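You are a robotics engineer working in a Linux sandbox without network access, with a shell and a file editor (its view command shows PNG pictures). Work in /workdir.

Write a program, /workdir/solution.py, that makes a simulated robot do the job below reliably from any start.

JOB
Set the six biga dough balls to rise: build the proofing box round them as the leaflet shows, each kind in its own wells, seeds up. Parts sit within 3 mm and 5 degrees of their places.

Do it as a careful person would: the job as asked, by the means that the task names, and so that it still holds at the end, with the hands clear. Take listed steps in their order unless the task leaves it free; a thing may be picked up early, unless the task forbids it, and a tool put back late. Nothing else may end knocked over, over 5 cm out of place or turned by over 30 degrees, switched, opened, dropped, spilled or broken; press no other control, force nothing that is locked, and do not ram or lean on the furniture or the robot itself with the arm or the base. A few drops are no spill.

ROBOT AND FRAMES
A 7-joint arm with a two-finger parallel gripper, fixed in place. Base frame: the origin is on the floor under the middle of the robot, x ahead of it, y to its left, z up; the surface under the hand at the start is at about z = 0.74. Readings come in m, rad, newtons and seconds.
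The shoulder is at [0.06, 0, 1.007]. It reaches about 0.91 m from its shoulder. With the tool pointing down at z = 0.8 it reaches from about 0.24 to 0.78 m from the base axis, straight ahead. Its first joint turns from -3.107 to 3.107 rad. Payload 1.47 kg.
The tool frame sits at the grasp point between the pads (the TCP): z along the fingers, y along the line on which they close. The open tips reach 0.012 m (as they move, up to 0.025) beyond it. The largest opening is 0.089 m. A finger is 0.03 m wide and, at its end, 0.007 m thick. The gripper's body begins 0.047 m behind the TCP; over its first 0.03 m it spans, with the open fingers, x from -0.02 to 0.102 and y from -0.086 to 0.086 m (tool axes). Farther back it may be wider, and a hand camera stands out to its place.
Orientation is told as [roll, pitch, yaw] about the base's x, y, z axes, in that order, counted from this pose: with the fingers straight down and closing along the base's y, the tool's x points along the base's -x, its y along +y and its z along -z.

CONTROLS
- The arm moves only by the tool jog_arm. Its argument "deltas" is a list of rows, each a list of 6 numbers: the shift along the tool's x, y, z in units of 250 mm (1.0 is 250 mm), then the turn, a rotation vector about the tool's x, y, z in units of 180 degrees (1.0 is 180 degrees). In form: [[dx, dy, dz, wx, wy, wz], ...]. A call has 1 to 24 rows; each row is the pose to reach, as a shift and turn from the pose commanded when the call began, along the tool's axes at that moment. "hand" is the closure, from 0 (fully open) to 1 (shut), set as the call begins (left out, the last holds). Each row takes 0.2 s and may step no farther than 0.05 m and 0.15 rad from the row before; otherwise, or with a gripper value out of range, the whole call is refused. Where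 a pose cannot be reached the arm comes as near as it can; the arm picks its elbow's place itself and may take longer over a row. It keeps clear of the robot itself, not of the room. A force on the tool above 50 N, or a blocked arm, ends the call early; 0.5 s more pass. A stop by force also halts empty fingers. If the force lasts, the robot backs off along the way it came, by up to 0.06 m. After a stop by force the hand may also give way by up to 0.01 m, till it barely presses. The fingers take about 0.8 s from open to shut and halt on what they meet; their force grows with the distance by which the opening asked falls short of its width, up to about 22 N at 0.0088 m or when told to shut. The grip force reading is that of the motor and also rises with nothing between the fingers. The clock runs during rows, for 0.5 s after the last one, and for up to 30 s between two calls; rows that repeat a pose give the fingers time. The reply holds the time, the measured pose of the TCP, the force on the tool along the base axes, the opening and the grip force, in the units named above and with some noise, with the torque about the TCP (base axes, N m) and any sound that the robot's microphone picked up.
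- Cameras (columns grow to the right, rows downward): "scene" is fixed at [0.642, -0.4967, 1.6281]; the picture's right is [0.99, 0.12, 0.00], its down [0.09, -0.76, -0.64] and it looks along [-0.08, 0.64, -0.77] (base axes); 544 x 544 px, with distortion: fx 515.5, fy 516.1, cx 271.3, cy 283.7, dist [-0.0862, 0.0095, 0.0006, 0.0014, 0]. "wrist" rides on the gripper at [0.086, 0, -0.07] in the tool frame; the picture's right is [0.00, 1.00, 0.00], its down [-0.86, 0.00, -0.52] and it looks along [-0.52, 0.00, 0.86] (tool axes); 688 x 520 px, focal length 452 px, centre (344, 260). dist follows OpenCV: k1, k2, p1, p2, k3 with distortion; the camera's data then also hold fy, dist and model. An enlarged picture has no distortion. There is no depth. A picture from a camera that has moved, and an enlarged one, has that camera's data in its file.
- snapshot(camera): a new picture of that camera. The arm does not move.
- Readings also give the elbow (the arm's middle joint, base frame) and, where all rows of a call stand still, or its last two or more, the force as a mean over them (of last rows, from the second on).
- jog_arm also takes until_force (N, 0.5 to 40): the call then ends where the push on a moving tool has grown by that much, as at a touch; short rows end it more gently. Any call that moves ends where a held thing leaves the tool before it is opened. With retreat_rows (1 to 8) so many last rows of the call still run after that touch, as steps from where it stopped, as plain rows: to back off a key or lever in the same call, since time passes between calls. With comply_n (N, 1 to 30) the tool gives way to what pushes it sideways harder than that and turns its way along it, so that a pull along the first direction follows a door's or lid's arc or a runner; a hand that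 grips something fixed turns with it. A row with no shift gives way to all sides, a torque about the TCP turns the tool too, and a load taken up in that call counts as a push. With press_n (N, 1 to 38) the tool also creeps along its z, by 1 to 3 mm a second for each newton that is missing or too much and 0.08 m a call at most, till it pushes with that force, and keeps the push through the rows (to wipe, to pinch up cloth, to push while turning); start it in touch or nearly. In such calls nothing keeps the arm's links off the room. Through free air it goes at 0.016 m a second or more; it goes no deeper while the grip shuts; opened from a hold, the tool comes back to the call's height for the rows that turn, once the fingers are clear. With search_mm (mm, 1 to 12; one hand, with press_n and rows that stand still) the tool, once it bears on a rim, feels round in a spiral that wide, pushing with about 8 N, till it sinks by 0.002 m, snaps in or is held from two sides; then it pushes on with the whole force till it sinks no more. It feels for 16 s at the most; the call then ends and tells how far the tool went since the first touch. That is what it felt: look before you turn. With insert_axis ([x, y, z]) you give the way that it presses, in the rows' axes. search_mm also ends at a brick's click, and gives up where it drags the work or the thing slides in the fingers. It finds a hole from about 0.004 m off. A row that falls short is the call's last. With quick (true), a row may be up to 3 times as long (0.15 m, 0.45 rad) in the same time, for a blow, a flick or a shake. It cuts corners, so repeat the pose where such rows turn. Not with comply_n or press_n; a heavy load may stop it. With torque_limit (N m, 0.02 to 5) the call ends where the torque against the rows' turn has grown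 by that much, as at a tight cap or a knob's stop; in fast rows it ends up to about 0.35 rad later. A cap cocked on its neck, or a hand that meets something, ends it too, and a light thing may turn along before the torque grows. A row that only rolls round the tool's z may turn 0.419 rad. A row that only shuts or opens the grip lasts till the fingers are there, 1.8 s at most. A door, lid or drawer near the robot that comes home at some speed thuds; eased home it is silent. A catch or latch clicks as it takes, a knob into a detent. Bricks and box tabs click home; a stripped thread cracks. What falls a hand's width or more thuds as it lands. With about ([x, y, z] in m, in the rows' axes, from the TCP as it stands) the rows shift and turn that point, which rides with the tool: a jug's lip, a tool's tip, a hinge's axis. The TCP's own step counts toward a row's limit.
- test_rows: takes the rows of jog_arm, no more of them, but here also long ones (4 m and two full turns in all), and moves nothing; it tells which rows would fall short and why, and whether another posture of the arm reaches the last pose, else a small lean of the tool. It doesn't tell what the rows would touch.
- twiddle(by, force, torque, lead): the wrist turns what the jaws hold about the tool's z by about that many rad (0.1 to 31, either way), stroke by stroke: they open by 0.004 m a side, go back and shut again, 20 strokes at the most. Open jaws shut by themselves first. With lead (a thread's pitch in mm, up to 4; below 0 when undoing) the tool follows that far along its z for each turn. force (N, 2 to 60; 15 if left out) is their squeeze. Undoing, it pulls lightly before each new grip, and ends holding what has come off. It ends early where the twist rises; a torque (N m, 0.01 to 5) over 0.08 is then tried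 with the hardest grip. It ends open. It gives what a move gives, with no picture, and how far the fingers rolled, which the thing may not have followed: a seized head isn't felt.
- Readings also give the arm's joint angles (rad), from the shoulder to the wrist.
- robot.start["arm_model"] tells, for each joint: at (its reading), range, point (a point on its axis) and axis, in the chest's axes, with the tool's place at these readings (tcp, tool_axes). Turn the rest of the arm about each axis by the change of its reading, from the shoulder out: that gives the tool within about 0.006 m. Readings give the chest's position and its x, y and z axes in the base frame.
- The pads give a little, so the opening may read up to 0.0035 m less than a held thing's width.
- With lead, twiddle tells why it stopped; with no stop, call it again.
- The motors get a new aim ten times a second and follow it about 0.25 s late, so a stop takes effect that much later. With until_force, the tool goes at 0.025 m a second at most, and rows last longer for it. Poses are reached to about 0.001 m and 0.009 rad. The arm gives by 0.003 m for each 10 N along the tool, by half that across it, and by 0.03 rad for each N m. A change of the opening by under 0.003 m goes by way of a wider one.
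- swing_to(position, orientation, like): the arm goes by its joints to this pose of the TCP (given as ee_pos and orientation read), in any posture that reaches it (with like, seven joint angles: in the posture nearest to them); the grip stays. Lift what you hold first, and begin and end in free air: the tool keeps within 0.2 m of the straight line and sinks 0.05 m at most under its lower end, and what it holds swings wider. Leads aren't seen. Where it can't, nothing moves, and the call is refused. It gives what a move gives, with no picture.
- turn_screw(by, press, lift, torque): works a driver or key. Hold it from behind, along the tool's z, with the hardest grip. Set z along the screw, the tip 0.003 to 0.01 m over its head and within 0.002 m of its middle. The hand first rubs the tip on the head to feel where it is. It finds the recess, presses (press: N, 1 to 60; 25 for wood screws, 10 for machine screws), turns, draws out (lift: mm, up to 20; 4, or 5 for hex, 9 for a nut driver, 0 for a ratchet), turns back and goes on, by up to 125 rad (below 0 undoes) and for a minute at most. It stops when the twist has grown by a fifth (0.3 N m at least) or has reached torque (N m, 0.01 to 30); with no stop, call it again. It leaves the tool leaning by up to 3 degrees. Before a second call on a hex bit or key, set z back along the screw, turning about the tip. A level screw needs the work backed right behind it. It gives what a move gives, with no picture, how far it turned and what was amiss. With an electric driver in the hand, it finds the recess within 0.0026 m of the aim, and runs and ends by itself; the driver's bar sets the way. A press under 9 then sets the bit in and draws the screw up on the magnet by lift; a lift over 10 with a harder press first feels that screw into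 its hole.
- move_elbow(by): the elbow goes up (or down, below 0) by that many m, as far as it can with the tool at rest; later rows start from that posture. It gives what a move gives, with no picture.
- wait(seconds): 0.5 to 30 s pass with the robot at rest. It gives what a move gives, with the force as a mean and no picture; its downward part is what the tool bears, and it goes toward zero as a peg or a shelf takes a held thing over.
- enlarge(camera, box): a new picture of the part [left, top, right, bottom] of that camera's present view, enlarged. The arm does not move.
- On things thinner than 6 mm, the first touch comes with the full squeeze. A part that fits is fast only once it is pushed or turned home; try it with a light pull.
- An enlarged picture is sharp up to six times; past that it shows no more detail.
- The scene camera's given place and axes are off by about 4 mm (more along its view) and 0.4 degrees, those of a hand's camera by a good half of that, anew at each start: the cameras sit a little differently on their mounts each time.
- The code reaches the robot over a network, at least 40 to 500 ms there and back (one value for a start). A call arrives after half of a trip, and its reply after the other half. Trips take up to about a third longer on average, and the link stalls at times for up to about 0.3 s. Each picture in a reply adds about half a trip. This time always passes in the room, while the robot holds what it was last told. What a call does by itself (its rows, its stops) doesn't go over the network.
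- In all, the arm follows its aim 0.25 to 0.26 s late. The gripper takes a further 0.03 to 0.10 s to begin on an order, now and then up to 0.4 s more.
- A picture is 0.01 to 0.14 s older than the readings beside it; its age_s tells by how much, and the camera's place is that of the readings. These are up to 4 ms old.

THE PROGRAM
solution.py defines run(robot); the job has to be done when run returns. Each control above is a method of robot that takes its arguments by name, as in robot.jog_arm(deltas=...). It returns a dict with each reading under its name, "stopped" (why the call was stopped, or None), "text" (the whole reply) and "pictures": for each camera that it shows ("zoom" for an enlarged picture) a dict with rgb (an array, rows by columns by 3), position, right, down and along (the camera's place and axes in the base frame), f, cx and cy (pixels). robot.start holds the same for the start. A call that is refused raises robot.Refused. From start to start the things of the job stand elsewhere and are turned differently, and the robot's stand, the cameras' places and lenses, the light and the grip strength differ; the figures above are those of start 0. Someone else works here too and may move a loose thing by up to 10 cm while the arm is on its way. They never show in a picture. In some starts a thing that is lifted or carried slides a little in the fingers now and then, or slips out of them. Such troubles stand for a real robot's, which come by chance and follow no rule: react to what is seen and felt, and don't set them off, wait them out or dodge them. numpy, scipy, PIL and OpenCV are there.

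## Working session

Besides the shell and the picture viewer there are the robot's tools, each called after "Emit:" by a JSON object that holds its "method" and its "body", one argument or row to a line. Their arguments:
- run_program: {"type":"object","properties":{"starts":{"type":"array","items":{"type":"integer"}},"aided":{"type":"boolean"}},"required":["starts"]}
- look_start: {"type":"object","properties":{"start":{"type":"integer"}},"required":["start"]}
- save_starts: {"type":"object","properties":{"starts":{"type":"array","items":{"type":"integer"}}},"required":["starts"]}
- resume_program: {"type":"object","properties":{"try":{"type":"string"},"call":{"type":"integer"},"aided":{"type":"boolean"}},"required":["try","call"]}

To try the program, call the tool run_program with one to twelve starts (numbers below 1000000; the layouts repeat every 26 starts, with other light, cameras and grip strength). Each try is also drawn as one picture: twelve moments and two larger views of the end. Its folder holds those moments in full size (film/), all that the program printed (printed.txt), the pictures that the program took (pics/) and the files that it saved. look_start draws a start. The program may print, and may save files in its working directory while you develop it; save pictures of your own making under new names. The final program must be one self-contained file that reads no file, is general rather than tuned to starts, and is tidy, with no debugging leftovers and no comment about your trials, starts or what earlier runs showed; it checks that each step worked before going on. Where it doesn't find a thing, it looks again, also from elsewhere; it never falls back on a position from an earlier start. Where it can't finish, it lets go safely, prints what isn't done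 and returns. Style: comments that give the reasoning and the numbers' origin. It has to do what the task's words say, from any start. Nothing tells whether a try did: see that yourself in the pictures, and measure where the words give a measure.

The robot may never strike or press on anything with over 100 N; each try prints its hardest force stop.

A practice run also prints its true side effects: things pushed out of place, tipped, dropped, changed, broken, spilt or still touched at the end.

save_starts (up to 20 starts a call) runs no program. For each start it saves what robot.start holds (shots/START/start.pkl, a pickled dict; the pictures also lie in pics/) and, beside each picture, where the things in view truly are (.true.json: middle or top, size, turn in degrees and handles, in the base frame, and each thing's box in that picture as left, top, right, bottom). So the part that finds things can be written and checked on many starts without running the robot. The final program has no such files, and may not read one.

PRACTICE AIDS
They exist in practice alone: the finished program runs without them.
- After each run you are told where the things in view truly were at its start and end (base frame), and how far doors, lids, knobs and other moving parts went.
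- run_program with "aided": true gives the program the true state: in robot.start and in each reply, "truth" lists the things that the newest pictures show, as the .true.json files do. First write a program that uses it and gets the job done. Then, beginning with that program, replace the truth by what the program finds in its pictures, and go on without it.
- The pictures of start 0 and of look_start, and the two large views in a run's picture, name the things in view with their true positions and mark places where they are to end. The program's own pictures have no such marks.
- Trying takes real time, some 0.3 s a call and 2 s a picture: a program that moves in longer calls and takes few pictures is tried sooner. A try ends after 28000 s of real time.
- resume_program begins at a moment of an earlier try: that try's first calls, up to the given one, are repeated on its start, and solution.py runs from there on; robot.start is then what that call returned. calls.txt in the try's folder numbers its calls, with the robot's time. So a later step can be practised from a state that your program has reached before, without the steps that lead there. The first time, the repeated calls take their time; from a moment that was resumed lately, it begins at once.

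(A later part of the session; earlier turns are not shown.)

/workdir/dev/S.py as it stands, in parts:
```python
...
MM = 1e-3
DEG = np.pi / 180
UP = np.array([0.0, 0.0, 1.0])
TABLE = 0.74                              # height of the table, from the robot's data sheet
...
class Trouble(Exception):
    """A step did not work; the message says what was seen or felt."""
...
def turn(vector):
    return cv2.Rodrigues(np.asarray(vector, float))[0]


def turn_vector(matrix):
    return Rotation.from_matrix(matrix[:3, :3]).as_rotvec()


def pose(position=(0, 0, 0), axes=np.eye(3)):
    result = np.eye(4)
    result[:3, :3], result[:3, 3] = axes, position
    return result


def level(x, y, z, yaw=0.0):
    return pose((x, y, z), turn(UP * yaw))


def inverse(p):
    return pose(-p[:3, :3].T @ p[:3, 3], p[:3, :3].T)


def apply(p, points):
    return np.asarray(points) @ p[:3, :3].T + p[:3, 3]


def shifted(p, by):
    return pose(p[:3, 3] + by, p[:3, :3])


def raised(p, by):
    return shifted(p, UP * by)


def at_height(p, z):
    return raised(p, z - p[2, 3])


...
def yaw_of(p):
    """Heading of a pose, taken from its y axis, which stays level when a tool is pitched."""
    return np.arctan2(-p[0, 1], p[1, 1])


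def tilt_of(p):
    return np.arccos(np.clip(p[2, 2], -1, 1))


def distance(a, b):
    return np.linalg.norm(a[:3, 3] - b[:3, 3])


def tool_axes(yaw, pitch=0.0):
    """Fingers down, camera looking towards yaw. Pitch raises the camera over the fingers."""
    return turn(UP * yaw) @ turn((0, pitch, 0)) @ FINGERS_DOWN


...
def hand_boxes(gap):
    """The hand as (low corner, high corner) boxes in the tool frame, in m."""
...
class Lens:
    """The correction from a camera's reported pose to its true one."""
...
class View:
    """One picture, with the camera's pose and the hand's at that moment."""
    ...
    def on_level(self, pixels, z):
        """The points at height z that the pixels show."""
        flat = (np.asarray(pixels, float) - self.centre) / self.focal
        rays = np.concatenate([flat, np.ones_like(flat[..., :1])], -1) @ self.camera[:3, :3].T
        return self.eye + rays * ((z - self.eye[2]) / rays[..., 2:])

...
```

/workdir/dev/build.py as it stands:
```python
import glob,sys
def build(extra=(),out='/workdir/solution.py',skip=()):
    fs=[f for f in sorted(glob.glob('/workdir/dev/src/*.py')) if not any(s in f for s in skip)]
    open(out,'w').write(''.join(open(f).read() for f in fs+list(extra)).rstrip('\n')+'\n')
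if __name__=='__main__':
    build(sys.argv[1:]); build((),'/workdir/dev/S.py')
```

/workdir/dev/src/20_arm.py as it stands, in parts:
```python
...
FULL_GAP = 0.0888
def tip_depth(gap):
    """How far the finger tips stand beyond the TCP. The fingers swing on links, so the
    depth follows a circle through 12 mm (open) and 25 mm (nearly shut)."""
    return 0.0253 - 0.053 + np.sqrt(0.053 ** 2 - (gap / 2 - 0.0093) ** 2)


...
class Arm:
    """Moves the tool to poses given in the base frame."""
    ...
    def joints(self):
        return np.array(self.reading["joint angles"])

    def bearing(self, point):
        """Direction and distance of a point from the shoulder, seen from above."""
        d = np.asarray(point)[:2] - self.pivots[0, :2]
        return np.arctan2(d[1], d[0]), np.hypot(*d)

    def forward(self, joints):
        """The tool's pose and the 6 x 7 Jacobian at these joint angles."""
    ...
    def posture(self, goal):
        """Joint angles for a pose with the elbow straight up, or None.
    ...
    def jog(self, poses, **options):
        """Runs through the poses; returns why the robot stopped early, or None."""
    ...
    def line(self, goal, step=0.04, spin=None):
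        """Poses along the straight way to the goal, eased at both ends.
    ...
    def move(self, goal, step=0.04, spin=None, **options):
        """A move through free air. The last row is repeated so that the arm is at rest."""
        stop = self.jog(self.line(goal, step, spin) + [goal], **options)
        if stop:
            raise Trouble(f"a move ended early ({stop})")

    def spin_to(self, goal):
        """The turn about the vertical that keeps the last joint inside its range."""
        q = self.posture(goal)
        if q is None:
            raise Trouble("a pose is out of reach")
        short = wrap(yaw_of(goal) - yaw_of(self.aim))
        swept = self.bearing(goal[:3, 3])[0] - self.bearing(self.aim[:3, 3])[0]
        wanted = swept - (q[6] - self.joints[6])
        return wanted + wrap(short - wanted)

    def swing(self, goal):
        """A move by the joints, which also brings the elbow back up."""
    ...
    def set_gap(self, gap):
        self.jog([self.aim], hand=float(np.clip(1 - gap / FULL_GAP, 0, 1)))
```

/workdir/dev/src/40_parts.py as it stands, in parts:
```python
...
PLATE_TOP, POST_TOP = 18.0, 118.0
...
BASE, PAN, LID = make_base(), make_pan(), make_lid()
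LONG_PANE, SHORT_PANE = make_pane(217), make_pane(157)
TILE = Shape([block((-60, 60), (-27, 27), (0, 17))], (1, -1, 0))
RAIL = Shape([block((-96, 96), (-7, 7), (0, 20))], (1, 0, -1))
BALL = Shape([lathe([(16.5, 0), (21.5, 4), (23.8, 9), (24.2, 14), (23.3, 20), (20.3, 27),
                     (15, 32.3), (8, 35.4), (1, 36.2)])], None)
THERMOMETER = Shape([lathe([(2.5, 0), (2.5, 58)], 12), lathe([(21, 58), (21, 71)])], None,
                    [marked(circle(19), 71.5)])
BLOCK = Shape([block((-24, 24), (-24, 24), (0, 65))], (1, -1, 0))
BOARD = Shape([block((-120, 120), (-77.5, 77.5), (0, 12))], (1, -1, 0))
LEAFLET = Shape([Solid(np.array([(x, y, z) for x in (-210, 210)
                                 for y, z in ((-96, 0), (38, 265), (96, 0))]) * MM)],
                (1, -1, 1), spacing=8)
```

View /workdir/v/a.png

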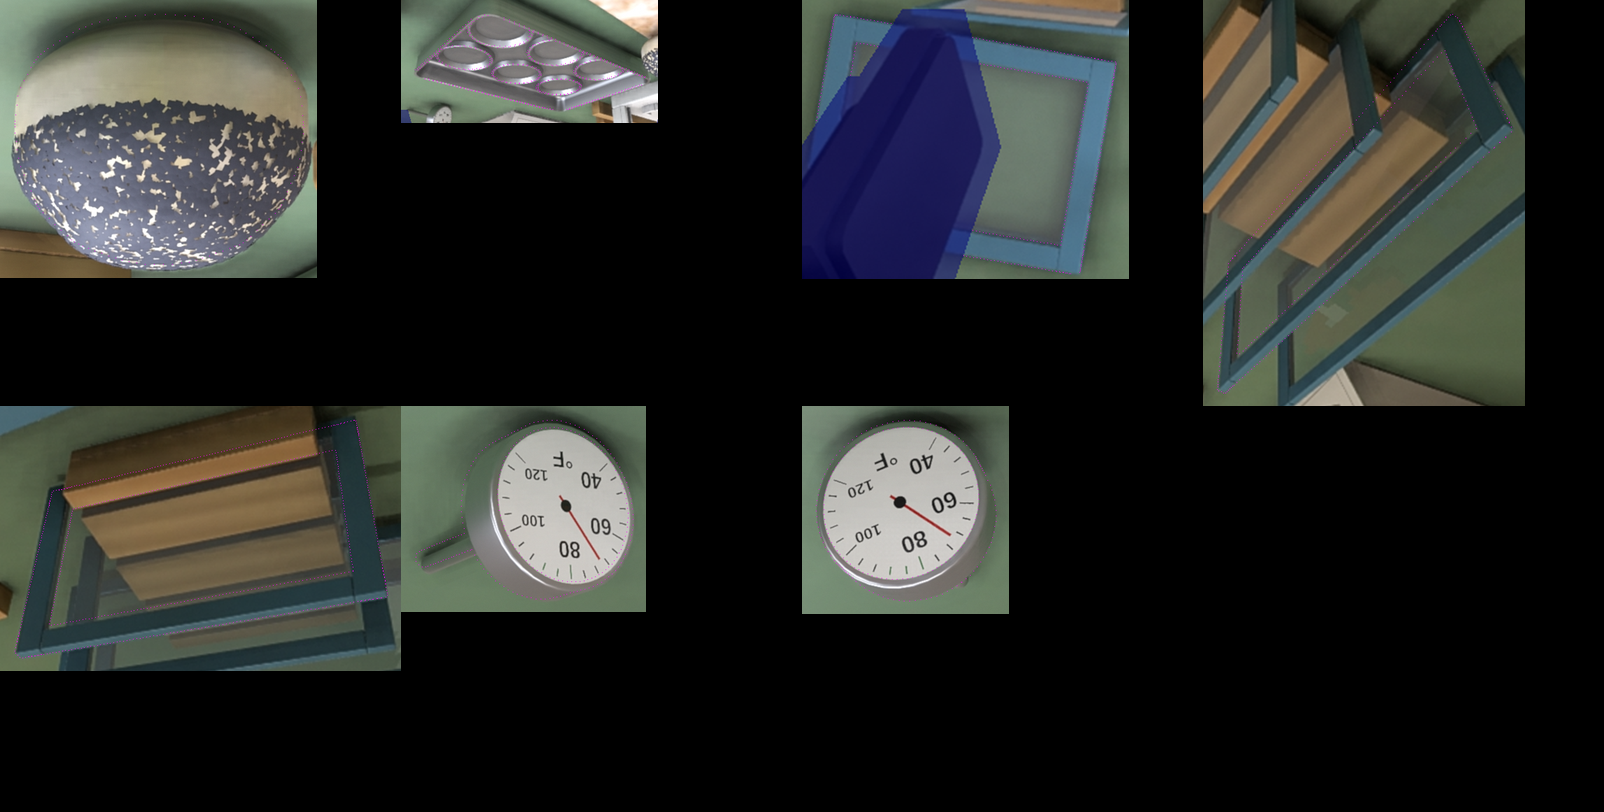

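```bash
cd /workdir && cat > dev/src/60_kinds.py <<'E'
# --------------------------------------------------------------------------------------
# Kinds of things, and how each is held
# --------------------------------------------------------------------------------------

class Grip:
    """A way to hold a part: the tool's pose in the part's frame, and the width held.

    The pads' middle line runs through point, and the tips end that far beyond it (mm)."""

    def __init__(self, point, beyond, width, yaw, pitch=0, cost=0.0):
        axes = tool_axes(yaw * DEG, pitch * DEG)
        self.width, self.cost = width * MM, cost
        depth = beyond * MM - tip_depth(self.width)
        self.tool = pose(np.array(point) * MM + depth * axes[:, 2], axes)


def end_grips(offset, heights, width):
    """Grips across a long part, so far from its middle that the camera sees one end."""
    return [Grip((-s * offset, 0, z), 0, width, 90 - 90 * s, cost=0.1 * (z - heights[0]))
            for s in (1, -1) for z in heights]


class Kind:
    def __init__(self, name, shape, grips=(), turns=2, entry=0, squeeze=20, height=0,
                 rest_slack=(8, 8, 1, 2, 2, 80), hand_slack=(4, 0.7, 3, 8, 60, 8)):
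        self.name, self.shape, self.grips = name, shape, grips
        self.turns = [level(0, 0, 0, 2 * np.pi * k / turns) for k in range(turns)]
        self.entry, self.squeeze, self.height = entry * MM, squeeze * MM, height * MM
        self.rest_slack, self.hand_slack = np.array(rest_slack) * MM, np.array(hand_slack) * MM


class Thing:
    def __init__(self, kind, where):
        self.kind, self.where, self.seat = kind, where, None

    @property
    def cloud(self):
        return apply(self.where, self.kind.shape.cloud)


def ball_kind(name):
    grips = [Grip((0, 0, 16), 3, 48, yaw, pitch)
             for yaw in range(0, 360, 15) for pitch in (0, 12, 24, 36, -12, -24)]
    return Kind(name, BALL, grips, turns=24, entry=6, squeeze=6,
                rest_slack=(8, 8, 8, 0, 0, 0), hand_slack=(4, 1, 3, 0, 0, 0))


def pane_kind(name, shape, offset):
    return Kind(name, shape, end_grips(offset, [80], 5), entry=100, height=8,
                rest_slack=(8, 8, 1, 20, 4, 80))


K_BASE = Kind("proofing box base", BASE)
K_TILE = Kind("terracotta warming tile", TILE, end_grips(0, [5, 8], 54), entry=6)
K_RAIL = Kind("wooden rail", RAIL, end_grips(24, [8, 10, 12], 14), entry=10)
K_PAN = Kind("roll pan", PAN, [Grip((x, s * 72, 11), 0, 2, yaw, cost=abs(x) / 30)
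                               for x in (0, -25, 25) for s in (1, -1) for yaw in (0, 180)],
             entry=2, hand_slack=(4, 1.5, 3, 60, 40, 15))
FLOURED, POPPY, FLAX = (ball_kind(f"{name} dough ball")
                        for name in ("floured", "poppy seed", "flax seed"))
K_LONG = pane_kind("long side pane", LONG_PANE, 36)
K_SHORT = pane_kind("short side pane", SHORT_PANE, 6)
K_LID = Kind("proofing box lid", LID, [Grip((0, 0, 20), 0, 34.4, yaw, cost=0.3 * (yaw % 180 == 0))
                                       for yaw in range(0, 360, 90)],
             entry=9, hand_slack=(4, 1, 3, 20, 60, 60))
K_THERMOMETER = Kind("dial thermometer", THERMOMETER,
                     [Grip((0, 0, 65), 7, 42, yaw, -lean) for yaw in range(0, 360, 15)
                      for lean in (0, 15, 27, 36, 45, 60, 75, 90, 105)],
                     turns=24, entry=58, rest_slack=(8, 8, 4, 150, 150, 150),
                     hand_slack=(4, 1, 4, 40, 150, 40))
K_BLOCK = Kind("thermometer block", BLOCK)
K_BOARD = Kind("floured board", BOARD)
K_LEAFLET = Kind("leaflet", LEAFLET)


E
cat > dev/src/70_cell.py <<'E'
# --------------------------------------------------------------------------------------
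# Getting about without touching anything
# --------------------------------------------------------------------------------------

CAMERA_AT = np.array([0.086, 0, -0.07])    # the hand's camera in the tool frame
CAMERA_LEAN = 31.1 * DEG                   # between its line of sight and the fingers
OVERHEAD = 15 * MM                         # room kept over the tallest part on the way


def looking_at(target, reach, yaw, pitch=CAMERA_LEAN):
    """The tool's pose that puts target in the middle of the picture."""
    axes = tool_axes(yaw, pitch)
    sight = axes @ np.array([-np.sin(CAMERA_LEAN), 0, np.cos(CAMERA_LEAN)])
    return pose(np.asarray(target) - reach * sight - axes @ CAMERA_AT, axes)


def backed(tool, by):
    return shifted(tool, -by * tool[:3, 2])


def box_corners(boxes):
    pick = np.array(list(itertools.product((0, 1), repeat=3)))
    return boxes[:, pick, (0, 1, 2)].reshape(-1, 3)


def box_distance(points, boxes):
    """The least distance between any point and any box."""
    outside = np.maximum(boxes[:, :1] - points, points - boxes[:, 1:])
    return np.sqrt(np.square(np.maximum(outside, 0)).sum(2).min(initial=1.0))


class Cell:
    """The arm, its camera, and what is known to stand on the table."""

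    def __init__(self, robot):
        self.robot, self.arm, self.lens = robot, Arm(robot), Lens()
        self.things = []
        self.held = self.in_hand = None     # the thing held, and its pose in the tool frame

    def picture(self):
        return View({**self.arm.reading, **self.robot.snapshot(camera="wrist")}, "wrist", self.lens)

    def obstacles(self, besides=None):
        return np.vstack([np.zeros((0, 3))] + [t.cloud for t in self.things
                                               if t is not besides and t is not self.held])

    def room(self, tool, gap, cloud, laden=False):
        """How far the hand, and what it holds if laden, is from the table and the cloud."""
        boxes = hand_boxes(gap)
        corners = apply(tool, box_corners(boxes))
        near = ((cloud > corners.min(0) - 0.03) & (cloud < corners.max(0) + 0.03)).all(1)
        least = min(corners[:, 2].min() - TABLE,
                    box_distance(apply(inverse(tool), cloud[near]), boxes))
        if laden and self.held:
            local = apply(inverse(tool @ self.in_hand), cloud)
            least = min(least, box_distance(local, self.held.kind.shape.box[None]))
        return least

    def ceiling(self):
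        """The height above which there is nothing but the leaflet."""
        tops = [apply(t.where, t.kind.shape.corners)[:, 2].max() for t in self.things
                if t.kind is not K_LEAFLET and t is not self.held]
        return max(tops + [TABLE + POST_TOP * MM]) + OVERHEAD

    def aloft(self, tool, gap):
        """The pose from which the hand can travel: over a load, or back along the fingers."""
        corners = box_corners(hand_boxes(gap))
        if self.held:
            corners = np.vstack([corners, apply(self.in_hand, self.held.kind.shape.corners)])
        short = max(self.ceiling() - apply(tool, corners)[:, 2].min(), 0)
        return raised(tool, short) if self.held else backed(tool, short / -tool[2, 2])

    def leg(self, start, goal):
        """Poses on the way from start to goal: straight with a load, else by the joints."""
        first, last = self.arm.posture(start), self.arm.posture(goal)
        if last is None:
            return None
        first = self.arm.joints if first is None else first
        shares = np.linspace(0, 1, int(np.abs(last - first).max() / 0.15) + 6)[1:-1]
        poses = [self.arm.forward(first + s * (last - first))[0] for s in shares]
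        if self.held:
            for s, p in zip(shares, poses):
                p[:3, 3] = start[:3, 3] + s * (goal[:3, 3] - start[:3, 3])
        return poses

    def rise(self):
        up = self.aloft(self.arm.aim, self.arm.gap)
        if distance(up, self.arm.aim) > 2 * MM:
            self.arm.move(up, step=0.025)

    def travel(self, goal):
        """Goes to a pose aloft: directly, or by a point higher up and nearer to the robot."""
        self.rise()
        start, cloud = self.arm.aim, self.obstacles()
        (a, _), (b, _) = self.arm.bearing(start[:3, 3]), self.arm.bearing(goal[:3, 3])
        routes = [[goal]] + [[raised(start, up), raised(goal, up), goal] for up in (0.03, 0.07)]
        for radius, up, p in itertools.product((0.45, 0.36), (0.04, 0.12), (goal, start)):
            z = max(start[2, 3], goal[2, 3]) + up
            via = pose(self.arm.pivots[0] * (1, 1, 0) + turn(UP * (a + b) / 2) @ (radius, 0, z),
                       tool_axes(yaw_of(p)))
            routes.append([via, goal])
        for route in routes:
            legs = [self.leg(*ends) for ends in zip([start] + route, route)]
            if all(leg is not None and all(self.room(p, self.arm.gap, cloud, True) > 10 * MM
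                                           for p in leg) for leg in legs):
                for p in route:
                    if self.held:
                        self.arm.move(p, spin=self.arm.spin_to(p))
                    else:
                        self.arm.swing(p)
                return
        raise Trouble("no free way for the hand")

    def look_at(self, target, reach, heading=None, pitch=CAMERA_LEAN):
        """Takes a picture of target, as nearly from the wanted side and slant as there is room."""
        heading = yaw_of(self.arm.aim) if heading is None else heading
        cloud = self.obstacles()
        changes = sorted(itertools.product(np.arange(-8, 8) * np.pi / 8, np.arange(-3, 2) * 0.25),
                         key=lambda c: abs(c[0]) + 3 * abs(c[1]))
        for turned, tipped in changes:
            tool = looking_at(target, reach, heading + turned, pitch + tipped)
            tool = raised(tool, self.aloft(tool, FULL_GAP)[2, 3] - tool[2, 3])
            if self.arm.posture(tool) is not None and self.room(tool, FULL_GAP, cloud) > 25 * MM:
                self.travel(tool)
                self.arm.move(tool, hand=0.0)
                return self.picture()
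        raise Trouble("no place to look from")


E
cat > dev/src/80_skills.py <<'E'
# --------------------------------------------------------------------------------------
# Taking and setting down
# --------------------------------------------------------------------------------------

APPROACH_PLAY = 10 * MM     # the fingers come down this much wider than the part
RELEASE_PLAY = 4 * MM       # and leave this much wider, as there is little room in the box


class Builder(Cell):
    def effort(self, tool, gap, cloud):
        """How awkward it is to bring the hand to this pose; inf where it cannot be done."""
        lean = np.arccos(np.clip(-tool[2, 2], -1, 1))
        if lean > 52 * DEG or self.arm.posture(tool) is None:
            return np.inf
        room = self.room(tool, gap, cloud)
        if room < 1.0 * MM:
            return np.inf
        top = backed(tool, max(self.ceiling() + 0.03 - tool[2, 3], 0) / np.cos(lean))
        if any(self.arm.posture(p) is None for p in (top, at_height(tool, top[2, 3]))):
            return np.inf
        for share in (0.15, 0.4, 0.7, 1):
            room = min(room, self.room(backed(tool, share * distance(tool, top)), gap, cloud))
        return np.inf if room < 1.0 * MM else 4 * MM / min(room, 12 * MM) + 3 * lean ** 2

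    def best_place(self, thing, in_hand, width, places, known):
        """Of the places, with all the turns that leave the part the same, the easiest."""
        cloud, best = self.obstacles(thing), (np.inf, None)
        for place, turned in itertools.product(places, thing.kind.turns):
            tool = place @ turned @ inverse(in_hand)
            key = (tool.round(4) + 0.0).tobytes()
            if key not in known:
                known[key] = self.effort(tool, width + RELEASE_PLAY, cloud)
            if known[key] < best[0]:
                best = known[key], place @ turned
        return best

    def choose_grip(self, thing, places):
        """The grip that is easiest for both taking and setting down, or None."""
        cloud, known, best = self.obstacles(thing), {}, (np.inf, None)
        for grip in thing.kind.grips:
            cost = grip.cost + self.effort(thing.where @ grip.tool, grip.width + APPROACH_PLAY, cloud)
            if cost < best[0]:
                cost += self.best_place(thing, inverse(grip.tool), grip.width, places, known)[0]
                best = min(best, (cost, grip), key=lambda b: b[0])
        return best[1]

    def in_the_way(self, thing):
        return [(t.kind.shape, self.arm.tool @ self.in_hand if t is self.held else t.where)
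                for t in self.things if t is not thing]

    def refit(self, thing, views, windows=(10, 7, 5, 3, 2, 2)):
        kind = thing.kind
        frame = level(*thing.where[:3, 3], yaw_of(thing.where))
        found = fit(kind.shape, thing.where, views, kind.rest_slack, windows,
                    self.in_the_way(thing), frame)
        if found.support < 0.4:
            raise Trouble(f"the {kind.name} is not where it was")
        thing.where = found.where

    def take(self, thing, grip):
        arm, gap = self.arm, grip.width + APPROACH_PLAY
        self.rise()
        arm.set_gap(gap)
        self.travel(self.aloft(backed(thing.where @ grip.tool, 0.06), gap))
        arm.move(arm.aim)
        views = [self.picture()]
        self.refit(thing, views)
        arm.move(backed(thing.where @ grip.tool, 0.04), step=0.025)
        views.append(self.picture())
        self.refit(thing, views)
        goal = thing.where @ grip.tool
        arm.settle(backed(goal, 0.03), tolerance=0.7 * MM)
        if arm.jog(arm.line(backed(arm.aim, -0.03), step=4 * MM), until_force=4):
            raise Trouble(f"the fingers met something beside the {thing.kind.name}")
        arm.set_gap(grip.width - thing.kind.squeeze)
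        arm.jog([arm.aim] * 2)
        if not grip.width - 4.5 * MM < arm.gap < grip.width + 3 * MM:
            raise Trouble(f"the fingers shut to {arm.gap / MM:.1f} mm on the {thing.kind.name}")
        self.held, self.grip = thing, grip
        self.in_hand = inverse(arm.tool) @ thing.where
        arm.move(raised(arm.aim, 0.03), step=0.01)

    def see_load(self, view):
        kind = self.held.kind
        found = fit(kind.shape, view.tool @ self.in_hand, [view], kind.hand_slack,
                    (16, 12, 8, 5, 3, 3), frame=view.tool)
        if found.support < 0.3:
            raise Trouble(f"the {kind.name} is not seen in the hand")
        self.in_hand = inverse(view.tool) @ found.where

    def set_down(self, places, entry):
        arm, thing = self.arm, self.held
        place = self.best_place(thing, self.in_hand, self.grip.width, places, {})[1]
        if place is None:
            raise Trouble(f"the {thing.kind.name} cannot be set down as it is held")
        self.travel(self.aloft(place @ inverse(self.in_hand), arm.gap))
        view = self.picture()
        self.see_load(view)
        self.see_base(view)
        for attempt in range(5):
            over = raised(place, entry + 5 * MM)
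            arm.move(over @ inverse(self.in_hand), step=0.02)
            view = self.picture()
            self.see_load(view)
            self.see_base(view)
            arm.settle(raised(over, -2 * MM) @ inverse(self.in_hand),
                       apply(self.in_hand, thing.kind.shape.corners))
            down = np.r_[1:8, 8:entry / MM:4, max(entry / MM, 8):entry / MM + 8] * MM
            stop = arm.jog([raised(arm.aim, -d) for d in down], until_force=3)
            left = (arm.tool @ self.in_hand)[2, 3] - place[2, 3]
            note("down", stop, left, arm.reading["force"])
            if left < 3 * MM:
                break
            arm.move(at_height(arm.aim, (over @ inverse(self.in_hand))[2, 3]), step=0.02)
        else:
            raise Trouble(f"the {thing.kind.name} does not go in")
        arm.set_gap(self.grip.width + RELEASE_PLAY)
        thing.where, self.held = place, None
        self.rise()


E
python3 - <<'E'
s=open('/workdir/dev/src/20_arm.py').read()
s=s.replace('''    def spin_to(self, goal):''','''    def settle(self, goal, points=((0, 0, 0),), tolerance=0.3 * MM):
        """Brings points that ride with the tool sideways to where goal has them.

        Friction leaves the joints up to a millimetre short, so the aim is moved on by what
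        the readings still lack."""
        self.move(goal)
        for _ in range(6):
            miss = (apply(goal, points) - apply(self.tool, points))[:, :2]
            note("settle", np.abs(miss).max(0) / MM, turn_vector(goal @ inverse(self.tool)) / MM, (goal - self.tool)[:3, 3] / MM)
            if np.linalg.norm(miss, axis=1).max() < tolerance:
                break
            self.move(goal @ inverse(self.tool) @ self.aim)

    def spin_to(self, goal):''')
open('/workdir/dev/src/20_arm.py','w').write(s)
E
cat > dev/x_debug.py <<'E'
import pickle, time, traceback
LOG = []
def note(*a):
    def f(x):
        if isinstance(x, (np.ndarray, list, tuple)):
            try: return np.array2string(np.asarray(x, float), precision=2, suppress_small=True, separator=',').replace(' ', '')
            except Exception: return str(x)
        if isinstance(x, float): return '%.4g' % x
        return str(x)
    with open('log.txt', 'a') as o: o.write(' '.join(f(x) for x in a) + '\n')
SHAPES = {id(v): k for k, v in list(globals().items()) if isinstance(v, Shape)}
_fit = fit
def fit(shape, where, views, slack, *a, **k):
    r = _fit(shape, where, views, slack, *a, **k)
    fr = k.get('frame', a[2] if len(a) > 2 else None)
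    fr = where if fr is None else fr
    d = inverse(fr) @ r.where @ inverse(where) @ fr
    if not QUIET:
        note('  fit', SHAPES.get(id(shape)), [getattr(v, 'n', -1) for v in views], 'd', d[:3, 3] / MM, turn_vector(d) / MM, 'sup %.2f n %d' % (r.support, r.count), 'at', r.where[:3, 3] / MM, '%.2f' % (yaw_of(r.where) / DEG))
        LOG.append(('fit', SHAPES.get(id(shape)), where, r.where, [getattr(v, 'n', -1) for v in views], views[0].lens.fix.copy(), r.support, fr, slack))
    return r
QUIET = False
class Spy:
    def __init__(s, robot):
        s.r, s.n, s.start, s.Refused, s.truth = robot, 0, robot.start, robot.Refused, {}
        s.keep(robot.start)
    def keep(s, r):
        for t in r.get('truth', []): s.truth[(t['name'], tuple(np.round(t['centre'], 2)))] = t
    def __getattr__(s, name):
        def call(**k):
            s.n += 1
            r = getattr(s.r, name)(**k); s.keep(r); s.last = r
            if name in ('snapshot', 'enlarge'): note('#%d' % s.n, name, k)
            else:
                o = {a: b for a, b in k.items() if a not in ('deltas', 'like', 'position', 'orientation')}
                extra = [l for l in r['text'].split('\n') if any(w in l.lower() for w in ('sound', 'heard', 'short', 'left the', 'thud', 'click'))]
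                note('#%d' % s.n, '%.1f' % r['clock'], name, len(k.get('deltas', [])), o or '', np.array(r['ee_pos']) / MM, 'F', r['force'], 'gap %.1f/%.0fN' % (r['finger_gap'] / MM, r['gripper_force']), 'q3 %.2f' % r['joint angles'][2], r['stopped'] or '', *extra)
            return r
        return call
_picture = Cell.picture
def picture(self, *a, **k):
    v = _picture(self, *a, **k); v.n = self.robot.n; v.truth = self.robot.last.get('truth')
    LOG.append(('view', v.n, v.tool, v.gap, v.truth))
    return v
Cell.picture = picture
def dump():
    pickle.dump(LOG, open('log.pkl', 'wb'))
E
cat > dev/x_aided.py <<'E'
def table_arc(reading, radius):
    view = View(reading, "scene", Lens())
    r, g, b = view.rgb.transpose(2, 0, 1) + 1
    green = ((g > 1.1 * r) & (g > 1.1 * b)).astype(np.uint8)
    green = cv2.morphologyEx(green, cv2.MORPH_OPEN, np.ones((7, 7), np.uint8))
    points = view.on_level(np.argwhere(green)[:, ::-1], TABLE)[:, :2]
    points = points[np.hypot(*points.T) < 1.3]
    hull = ConvexHull(points).equations
    angles = np.arange(-150, 150) * DEG
    arc = radius * np.c_[np.cos(angles), np.sin(angles)]
    inside = (arc @ hull[:, :2].T + hull[:, 2]).max(1) < 0
    return angles[inside].min(), angles[inside].max()
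KINDS = {v.name: v for v in list(globals().values()) if isinstance(v, Kind)}
def see_base(self, view):
    fit(BASE, self.base.where, [view], [.003, .003, 0, 0, 0, .01], (6, 4, 3, 2), self.in_the_way(self.base))
Builder.see_base = see_base
def run(robot):
    robot = Spy(robot)
    try: job(robot)
    except Exception: print(traceback.format_exc()[-900:])
    dump()
def job(robot):
    global QUIET
    c = Builder(robot); arm = c.arm
    a0, a1 = table_arc(robot.start, 0.62)
    a0 += 0.3; a1 -= 0.3
    views = []
    for a in np.linspace(a0, a1, int(np.ceil((a1 - a0) / 0.6)) + 1):
        views.append(c.look_at([0.66 * np.cos(a), 0.66 * np.sin(a), TABLE], 0.56, a + np.pi))
    for a in np.linspace(a1 - .15, a0 + .15, 3):
        views.append(c.look_at([0.45 * np.cos(a), 0.45 * np.sin(a), TABLE], 0.5, a + np.pi))
    for t in robot.truth.values():
        if t['name'] not in KINDS: continue
        k = KINDS[t['name']]
        w = level(*t['centre'][:2], t['centre'][2] - t['size'][2] / 2, t['yaw'] * DEG)
        if k is K_THERMOMETER:
            QUIET = True; fs = []
            for a in np.arange(0, 360, 15) * DEG:
                R = turn(UP * a) @ turn((0, t['tilt'] * DEG, 0))
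                fs.append(fit(THERMOMETER, pose(np.array(t['centre']) - R[:, 2] * .036, R), views, [.003, .003, .002, .05, .05, .15], (6, 4, 3, 2)))
            w = max(fs, key=lambda f: f.support).where; QUIET = False
        c.things.append(Thing(k, w))
    note([t.kind.name for t in c.things])
    c.base = base = [t for t in c.things if t.kind is K_BASE][0]
    p = base.where[:3, 3] + UP * 0.05; az = arm.bearing(p)[0]
    vs = [c.look_at(p, 0.33, az + np.pi + d, CAMERA_LEAN - s * DEG) for d, s in ((-2.2, 15), (-1, 35), (0, 0), (1, 35), (2.2, 15))]
    base.where = fit(BASE, base.where, vs, [.01, .01, .002, 0, 0, .05], (10, 8, 6, 4, 3, 2, 2, 2), lens_slack=[.003] * 3 + [.006] * 3).where
    LOG.append(('lens', c.lens.fix))
    S = lambda x, y, z, yaw=0: level(x * MM, y * MM, z * MM, yaw * DEG)
    seats = [(K_TILE, S(0, 0, 18)), (K_RAIL, S(0, 50, 18)), (K_RAIL, S(0, -50, 18)), (K_PAN, S(0, 0, 38)),
             (FLOURED, S(0, 33, 41)), (FLOURED, S(0, -33, 41)), (POPPY, S(64.2, 33, 41)), (POPPY, S(-64.2, -33, 41)),
             (FLAX, S(-64.2, 33, 41)), (FLAX, S(64.2, -33, 41)), (K_LONG, S(0, 85.5, 18)), (K_LONG, S(0, -85.5, 18)),
             (K_SHORT, S(115.5, 0, 18, 90)), (K_SHORT, S(-115.5, 0, 18, 90)), (K_LID, S(0, 0, 109)), (K_THERMOMETER, S(0, 0, 88))]
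    for k, seat in seats:
        place = base.where @ seat
        t0 = time.time()
        note('=====', k.name)
        for t in [t for t in c.things if t.kind is k and t.seat is None]:
            g = c.choose_grip(t, [place])
            if g: break
        else:
            print('no grip', k.name); continue
        note('plan %.1f s' % (time.time() - t0), g.tool[:3, 3] / MM, yaw_of(g.tool) / DEG, tilt_of(g.tool) / DEG)
        try:
            c.take(t, g); c.set_down([place], k.entry); t.seat = seat
            c.refit(t, [c.picture()])
        except Trouble as e:
            print(k.name, e); note('TROUBLE', e)
            if c.held or t.seat is None: return
E
sed -i 's/^def build(/def build(/' dev/build.py; python3 dev/build.py dev/x_debug.py dev/x_aided.py && python3 -c "import solution"
```

```text
(no output)
```

Emit:
{"method": "run_program", "body": {
  "starts": [0],
  "aided": true
}}

```text
start 0: the program ran to its end; ended at 327 s after 217 calls; force stops 0; side effects: biga ball1 is still touched; picture: runs/010_start0/film.png
truly, at the start (base frame, m): proofing box base middle [0.426, 0.299, 0.799], turned -45.0 degrees; terracotta warming tile middle [0.277, 0.217, 0.748], turned 157.0 degrees; roll pan middle [0.682, 0.154, 0.752], turned -42.0 degrees; wooden rail middle [0.472, 0.438, 0.75], turned 139.0 degrees; wooden rail middle [0.58, 0.394, 0.75], turned -44.0 degrees; floured dough ball middle [0.426, 0.054, 0.77], turned -169.0 degrees; floured dough ball middle [0.636, -0.137, 0.758], turned 97.0 degrees; poppy seed dough ball middle [0.824, 0.194, 0.758], turned 147.0 degrees; poppy seed dough ball middle [0.535, 0.11, 0.77], turned -45.0 degrees; flax seed dough ball middle [0.561, -0.038, 0.77], turned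 -15.0 degrees; flax seed dough ball middle [0.725, 0.286, 0.758], turned 23.0 degrees; short side pane middle [0.245, 0.573, 0.797], turned -50.0 degrees; short side pane middle [0.276, 0.599, 0.797], turned -50.0 degrees; long side pane middle [0.307, 0.624, 0.797], turned -50.0 degrees; long side pane middle [0.338, 0.65, 0.797], turned -50.0 degrees; proofing box lid middle [0.164, 0.449, 0.759], turned -44.0 degrees
truly, at the end (base frame, m): proofing box base middle [0.426, 0.299, 0.799], turned -45.0 degrees; roll pan middle [0.427, 0.3, 0.792], turned 135.0 degrees; floured dough ball middle [0.451, 0.325, 0.808], turned 75.0 degrees; floured dough ball middle [0.636, -0.137, 0.758], turned 97.0 degrees; poppy seed dough ball middle [0.824, 0.194, 0.758], turned 147.0 degrees; poppy seed dough ball middle [0.535, 0.11, 0.77], turned -45.0 degrees; flax seed dough ball middle [0.561, -0.038, 0.77], turned -15.0 degrees; flax seed dough ball middle [0.725, 0.286, 0.758], turned 23.0 degrees; short side pane middle [0.245, 0.573, 0.797], turned -50.0 degrees; short side pane middle [0.276, 0.599, 0.797], turned -50.0 degrees; proofing box lid middle [0.164, 0.449, 0.759], turned -44.0 degrees; dial thermometer middle [0.905, 0.125, 0.753], turned -95.0 degrees; leaflet middle [0.72, 0.504, 0.873], turned -45.0 degrees; floured board middle [0.563, 0.025, 0.746], turned -45.0 degrees; slotted pane stand middle [0.29, 0.611, 0.755], turned -50.0 degrees; thermometer block middle [0.787, 0.045, 0.772], turned -45.0 degrees
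floured dough ball the floured dough ball does not go in
```

```bash
cd /workdir && ls runs/010_start0; sed -n '/thermometer block/,$p' runs/010_start0/log.txt | cut -c1-190 | head -135
```

```text
calls.txt
film
film.png
log.pkl
log.txt
pics
printed.txt
solution.py
```

View /workdir/runs/010_start0/film.png

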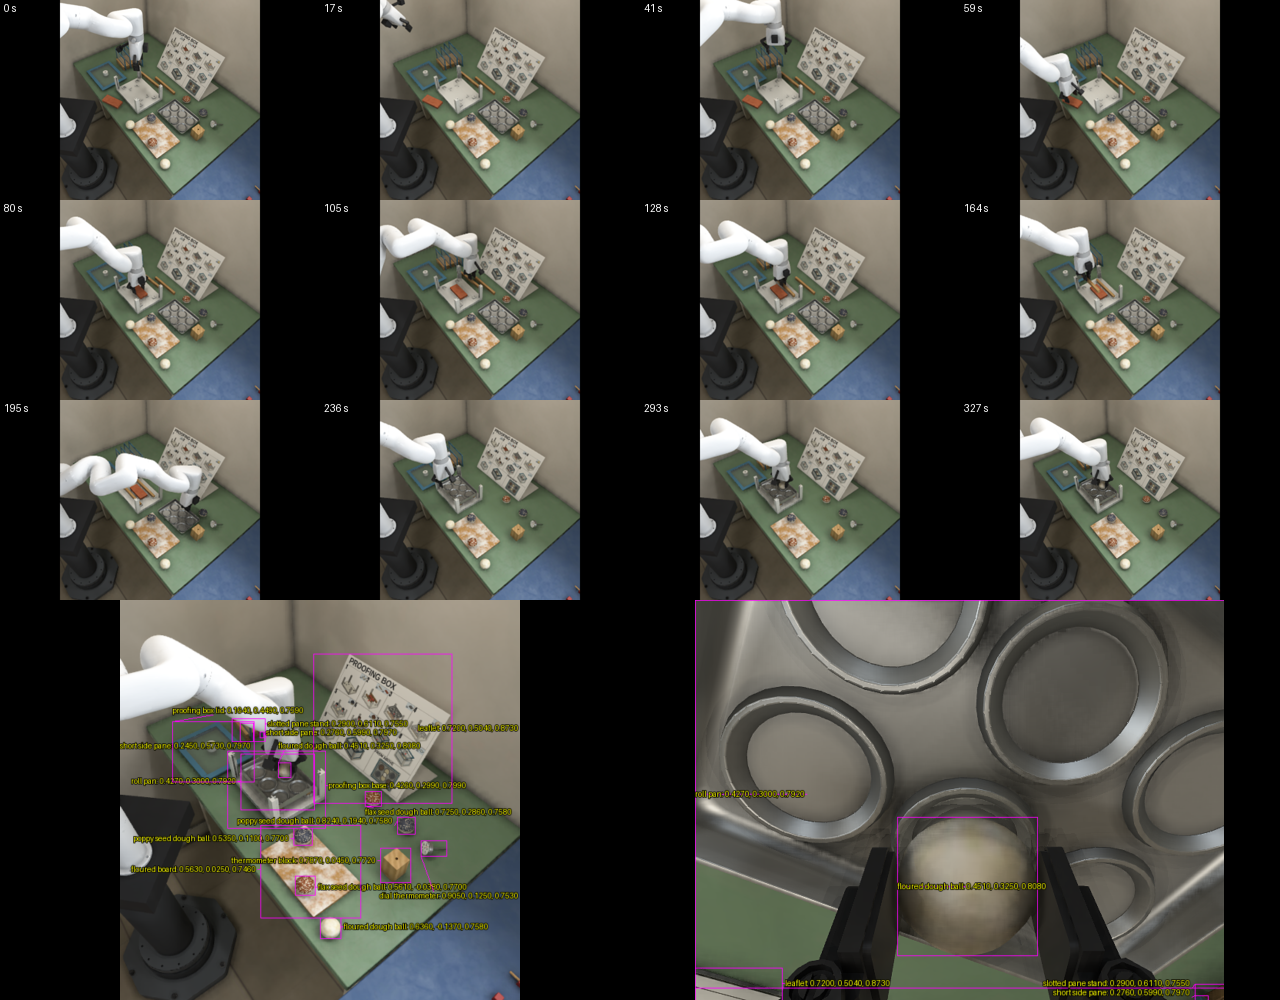

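```bash
cd /workdir && grep -n "=====" runs/010_start0/log.txt; sed -n '/=====/,$p' runs/010_start0/log.txt | cut -c1-170 | head -112
```

```text
39:===== terracotta warming tile
83:===== wooden rail
131:===== wooden rail
174:===== roll pan
219:===== floured dough ball
===== terracotta warming tile
plan 0.4 s [0.,0.,30.26] -0 180
#37 48.8 jog_arm 1 {'hand': 0.2792792792792793} [404.6,304.4,1017.6] F [0.6,-1.,0.6] gap 64.0/0N q3 0.03 
#38 53.8 swing_to 0  [276.6,216.8,892.7] F [-1.4,-0.3,-0.1] gap 64.0/0N q3 0.04 
#39 55.0 jog_arm 2  [276.9,217.,893.2] F [1.2,-0.2,-0.4] gap 64.0/0N q3 0.04 
#40 snapshot {'camera': 'wrist'}
  fit TILE [40.] d [-0.28,0.33,-0.81] [0.04,0.09,-4.27] sup 0.91 n 254 at [277.12,216.58,738.69] 156.76
#41 57.5 jog_arm 6  [276.6,216.4,809.9] F [0.1,-0.2,-0.7] gap 64.0/0N q3 0.06 
#42 snapshot {'camera': 'wrist'}
  fit TILE [40.,42.] d [0.22,-0.08,0.15] [-0.21,-0.67,0.1] sup 0.93 n 508 at [276.96,216.75,738.85] 156.76
#43 59.2 jog_arm 2  [277.,216.7,799.2] F [0.7,0.,-0.9] gap 64.0/0N q3 0.06 
settle [0.01,0.02] [2.22,-0.33,2.99] [-0.01,0.02,-0.1]
#44 61.8 jog_arm 9 {'until_force': 4} [276.6,217.,769.5] F [0.5,0.5,-0.4] gap 64.0/0N q3 0.07 
#45 63.1 jog_arm 1 {'hand': 0.617117117117117} [276.6,217.,769.7] F [0.6,-0.3,0.7] gap 53.8/22N q3 0.07 
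#46 64.5 jog_arm 2  [276.6,217.,769.7] F [-0.3,-0.2,0.] gap 53.8/22N q3 0.07 
#47 66.4 jog_arm 6  [276.7,216.4,799.7] F [0.6,0.7,-2.7] gap 53.8/22N q3 0.07 
#48 68.7 jog_arm 7  [277.,216.7,904.3] F [0.2,-0.8,-1.7] gap 53.8/22N q3 0.04 
#49 73.8 jog_arm 20  [423.,296.9,904.2] F [0.6,-0.7,-1.1] gap 53.8/22N q3 -0.21 
#50 75.0 jog_arm 2  [427.1,298.7,904.] F [0.4,0.2,-2.3] gap 53.8/22N q3 -0.21 
#51 snapshot {'camera': 'wrist'}
  fit TILE [51.] d [-1.61,0.45,0.71] [-1.64,0.52,5.3] sup 1.00 n 149 at [428.38,298.23,872.44] -45.80
  fit BASE [51.] d [0.,0.45,0.] [0.,0.,-0.01] sup 1.00 n 228 at [427.31,299.34,739.83] -45.38
#52 77.8 jog_arm 8  [427.,299.2,800.2] F [-1.1,1.6,-1.9] gap 53.8/22N q3 -0.25 
#53 snapshot {'camera': 'wrist'}
  fit TILE [53.] d [0.07,0.04,-0.33] [-0.4,0.66,-2.62] sup 1.00 n 150 at [428.22,298.89,768.96] -45.30
  fit BASE [53.] d [-0.,-0.31,0.] [0.,0.,-0.17] sup 0.51 n 125 at [426.77,298.81,739.83] -45.39
#54 79.4 jog_arm 2  [426.9,298.9,798.3] F [-0.1,-0.3,-2.] gap 53.8/22N q3 -0.25 
settle [1.33,0.67] [-1.74,0.9,-3.29] [-1.1,0.5,-0.23]
#55 80.6 jog_arm 2  [425.5,299.9,797.7] F [0.,0.9,-2.2] gap 53.8/22N q3 -0.25 
settle [0.62,0.86] [-0.31,2.31,5.71] [0.3,-0.5,0.37]
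#56 81.9 jog_arm 2  [425.,299.5,798.2] F [-0.4,-1.,-2.1] gap 53.8/22N q3 -0.25 
settle [1.24,0.32] [-0.37,-7.59,-3.3] [0.8,-0.1,-0.13]
#57 83.0 jog_arm 2  [425.7,299.5,798.9] F [0.3,0.1,-2.7] gap 53.8/21N q3 -0.25 
settle [0.27,0.32] [-0.32,2.31,-3.29] [0.1,-0.1,-0.83]
#58 84.2 jog_arm 2  [425.7,299.5,798.] F [-0.6,0.,-2.6] gap 53.8/22N q3 -0.25 
settle [0.44,0.43] [1.09,0.88,5.71] [0.1,-0.1,0.07]
#59 85.4 jog_arm 2  [425.7,299.4,797.6] F [-0.4,0.,-1.7] gap 53.8/21N q3 -0.25 
settle [0.23,0.17] [1.08,0.88,-2.29] [0.1,-0.,0.47]
#60 88.1 jog_arm 13 {'until_force': 3} [425.9,299.8,790.1] F [0.6,0.,-2.6] gap 53.8/23N q3 -0.24 stopped in row 10: the force on the tool changed by as much as was asked;
down stopped in row 10: the force on the tool changed by as much as was asked; the commanded pose now lies on the row's line, as far along as the tool got 0.00103 [0.6,0.
#61 89.3 jog_arm 1 {'hand': 0.34684684684684697} [426.9,299.8,789.9] F [0.5,0.8,-0.4] gap 57.6/0N q3 -0.24 
#62 91.5 jog_arm 7  [426.6,298.9,892.8] F [-1.,1.3,-0.5] gap 57.6/0N q3 -0.25 
#63 snapshot {'camera': 'wrist'}
  fit TILE [63.] d [-0.29,0.51,-0.25] [-0.02,0.21,-0.68] sup 0.99 n 254 at [427.15,299.59,757.59] -45.42
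===== wooden rail
plan 0.5 s [-24.,0.,37.25] -0 180
#64 93.8 jog_arm 1 {'hand': 0.7297297297297297} [426.6,298.9,892.6] F [-0.3,-0.6,-1.4] gap 23.7/0N q3 -0.25 
#65 95.0 jog_arm 2  [426.6,300.3,896.6] F [0.5,-0.2,0.2] gap 23.7/0N q3 -0.24 
#66 99.6 swing_to 0  [490.1,422.9,898.5] F [-0.9,0.1,0.3] gap 23.7/0N q3 0.00 
#67 100.8 jog_arm 2  [489.9,422.8,898.5] F [0.1,0.7,0.7] gap 23.7/0N q3 0.00 
#68 snapshot {'camera': 'wrist'}
  fit RAIL [68.] d [0.2,-0.51,-0.48] [0.06,0.33,-7.9] sup 1.00 n 300 at [472.19,438.51,739.52] 138.55
#69 103.3 jog_arm 6  [490.8,422.7,816.2] F [-0.1,-0.2,0.3] gap 23.7/0N q3 0.00 
#70 snapshot {'camera': 'wrist'}
  fit RAIL [68.,70.] d [-0.08,-0.06,-0.13] [0.25,0.05,-0.02] sup 0.98 n 600 at [472.29,438.51,739.39] 138.55
#71 105.1 jog_arm 2  [491.4,423.2,806.2] F [-0.4,-0.2,0.2] gap 23.7/0N q3 0.00 
settle [1.13,0.55] [-1.99,1.24,1.09] [-1.13,-0.55,0.45]
#72 106.3 jog_arm 2  [489.7,422.6,807.7] F [-0.2,0.1,0.2] gap 23.7/0N q3 0.00 
settle [0.57,0.05] [-1.99,1.24,1.09] [0.57,0.05,-1.05]
#73 108.9 jog_arm 9 {'until_force': 4} [488.9,422.5,776.8] F [-0.2,-0.7,-0.1] gap 23.7/0N q3 0.00 
#74 110.3 jog_arm 1 {'hand': 1.0} [488.9,422.5,777.] F [-0.3,0.8,0.9] gap 14.1/23N q3 0.00 
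#75 111.5 jog_arm 2  [488.9,422.5,777.] F [-0.3,-0.1,0.3] gap 14.1/22N q3 0.00 
#76 113.4 jog_arm 6  [489.7,421.9,807.6] F [1.,-0.3,-0.2] gap 14.1/22N q3 0.00 
#77 115.7 jog_arm 7  [489.7,421.9,910.] F [1.4,0.2,-0.6] gap 14.1/22N q3 0.00 
#78 121.0 jog_arm 20  [451.9,359.7,911.3] F [-0.2,-0.3,-0.8] gap 14.1/22N q3 0.40 
#79 122.6 jog_arm 4  [447.3,350.7,911.4] F [-0.2,-0.5,-0.6] gap 14.1/22N q3 0.44 
#80 snapshot {'camera': 'wrist'}
  fit RAIL [80.] d [-0.85,1.86,1.27] [-6.1,-1.71,7.14] sup 0.93 n 131 at [464.85,334.34,872.55] -45.95
  fit BASE [80.] d [-0.18,0.21,0.] [0.,0.,0.64] sup 0.99 n 299 at [427.01,299.31,739.83] -45.34
#81 125.2 jog_arm 7  [443.7,351.,811.9] F [-0.1,0.3,-0.8] gap 14.1/22N q3 0.41 
#82 snapshot {'camera': 'wrist'}
  fit RAIL [82.] d [0.18,-0.15,-0.57] [0.55,-0.13,-0.31] sup 0.93 n 133 at [460.88,334.64,773.57] -45.53
  fit BASE [82.] d [-0.,-0.08,0.] [0.,0.,-7.98] sup 0.85 n 123 at [426.93,298.97,739.83] -45.83
#83 126.9 jog_arm 2  [444.8,351.3,809.2] F [-0.2,-0.2,-0.7] gap 14.1/22N q3 0.40 
settle [0.8,1.04] [-3.78,3.08,2.76] [0.61,-0.75,-0.05]
#84 128.1 jog_arm 2  [445.8,350.1,808.6] F [0.7,-0.1,-0.6] gap 14.1/22N q3 0.40 
settle [0.32,0.83] [8.22,-6.13,0.74] [-0.39,0.45,0.55]
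#85 129.2 jog_arm 2  [444.9,350.1,810.2] F [-0.1,-0.8,-0.3] gap 14.1/21N q3 0.41 
settle [0.95,0.87] [-2.38,1.65,-8.25] [0.51,0.45,-1.05]
#86 130.4 jog_arm 2  [445.9,351.3,808.8] F [0.,0.8,-0.8] gap 14.1/22N q3 0.40 
settle [0.57,0.91] [-3.08,0.96,0.76] [-0.49,-0.75,0.35]
#87 131.6 jog_arm 2  [446.1,350.3,808.8] F [-0.4,1.,0.] gap 14.1/22N q3 0.40 
settle [0.77,0.26] [-3.08,0.96,0.76] [-0.69,0.25,0.35]
#88 132.8 jog_arm 2  [445.2,350.1,809.6] F [0.,0.7,-0.7] gap 14.1/22N q3 0.40 
settle [0.25,0.7] [4.7,1.65,0.75] [0.21,0.45,-0.45]
#89 133.9 jog_arm 2  [444.8,351.,809.5] F [0.3,0.4,-0.1] gap 14.1/22N q3 0.41 
#90 137.3 jog_arm 16 {'until_force': 3} [445.7,350.4,797.4] F [0.5,0.2,1.] gap 14.1/22N q3 0.39 stopped in row 13: the force on the tool changed by as much as was asked; 
down stopped in row 13: the force on the tool changed by as much as was asked; the commanded pose now lies on the row's line, as far along as the tool got 0.001286 [0.5,0
#91 138.5 jog_arm 1 {'hand': 0.7972972972972973} [444.5,350.3,797.6] F [-0.6,-0.1,0.] gap 17.9/0N q3 0.40 
#92 140.6 jog_arm 7  [445.4,351.1,898.5] F [0.,-0.5,-0.1] gap 17.9/0N q3 0.46 
#93 snapshot {'camera': 'wrist'}
  fit RAIL [93.] d [1.43,-0.18,0.4] [-0.,-0.24,-1.33] sup 1.00 n 300 at [463.45,333.01,758.24] -45.45
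===== wooden rail
plan 0.6 s [-24.,0.,37.25] -0 180
#94 142.9 jog_arm 1 {'hand': 0.7297297297297297} [445.5,351.1,898.3] F [-0.2,0.2,0.7] gap 24.0/0N q3 0.46 
#95 144.7 swing_to 0  [563.2,411.2,898.2] F [1.,0.7,0.5] gap 24.0/0N q3 0.04 
#96 145.9 jog_arm 2  [563.1,411.2,897.9] F [-1.1,0.4,-0.2] gap 24.0/0N q3 0.04 
#97 snapshot {'camera': 'wrist'}
  fit RAIL [97.] d [0.79,0.93,-0.59] [0.01,0.37,-1.41] sup 0.99 n 300 at [581.21,394.12,739.41] -44.08
#98 148.3 jog_arm 6  [565.3,411.,816.1] F [-0.9,0.3,-0.8] gap 24.0/0N q3 0.04 
#99 snapshot {'camera': 'wrist'}
  fit RAIL [97.,99.] d [-0.2,0.04,0.05] [0.03,0.07,-0.22] sup 0.98 n 600 at [581.09,394.29,739.46] -44.09
#100 150.1 jog_arm 2  [564.8,410.9,806.4] F [-0.7,0.5,-0.7] gap 24.0/0N q3 0.05 
settle [0.93,0.07] [3.17,0.33,0.43] [-0.93,0.07,0.32]
#101 151.3 jog_arm 2  [563.6,410.7,807.1] F [0.1,-0.3,-0.3] gap 24.0/0N q3 0.05 
settle [0.27,0.27] [-6.01,-0.53,0.44] [0.27,0.27,-0.38]
#102 153.9 jog_arm 9 {'until_force': 4} [562.4,410.8,777.1] F [-0.6,-0.8,-0.3] gap 24.0/0N q3 0.05 
#103 155.3 jog_arm 1 {'hand': 1.0} [562.4,410.8,777.3] F [-0.1,0.1,0.5] gap 13.9/22N q3 0.05 
#104 156.5 jog_arm 2  [562.4,410.8,777.3] F [-0.3,0.5,0.9] gap 13.9/22N q3 0.05 
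#105 158.4 jog_arm 6  [562.9,412.,807.4] F [0.7,1.,-1.1] gap 13.9/21N q3 0.06 
#106 160.8 jog_arm 7  [562.6,411.2,910.8] F [-0.9,0.6,-0.9] gap 13.9/22N q3 0.04 
#107 163.4 jog_arm 8  [372.1,279.3,910.6] F [0.7,0.,0.2] gap 13.9/22N q3 0.08 
```

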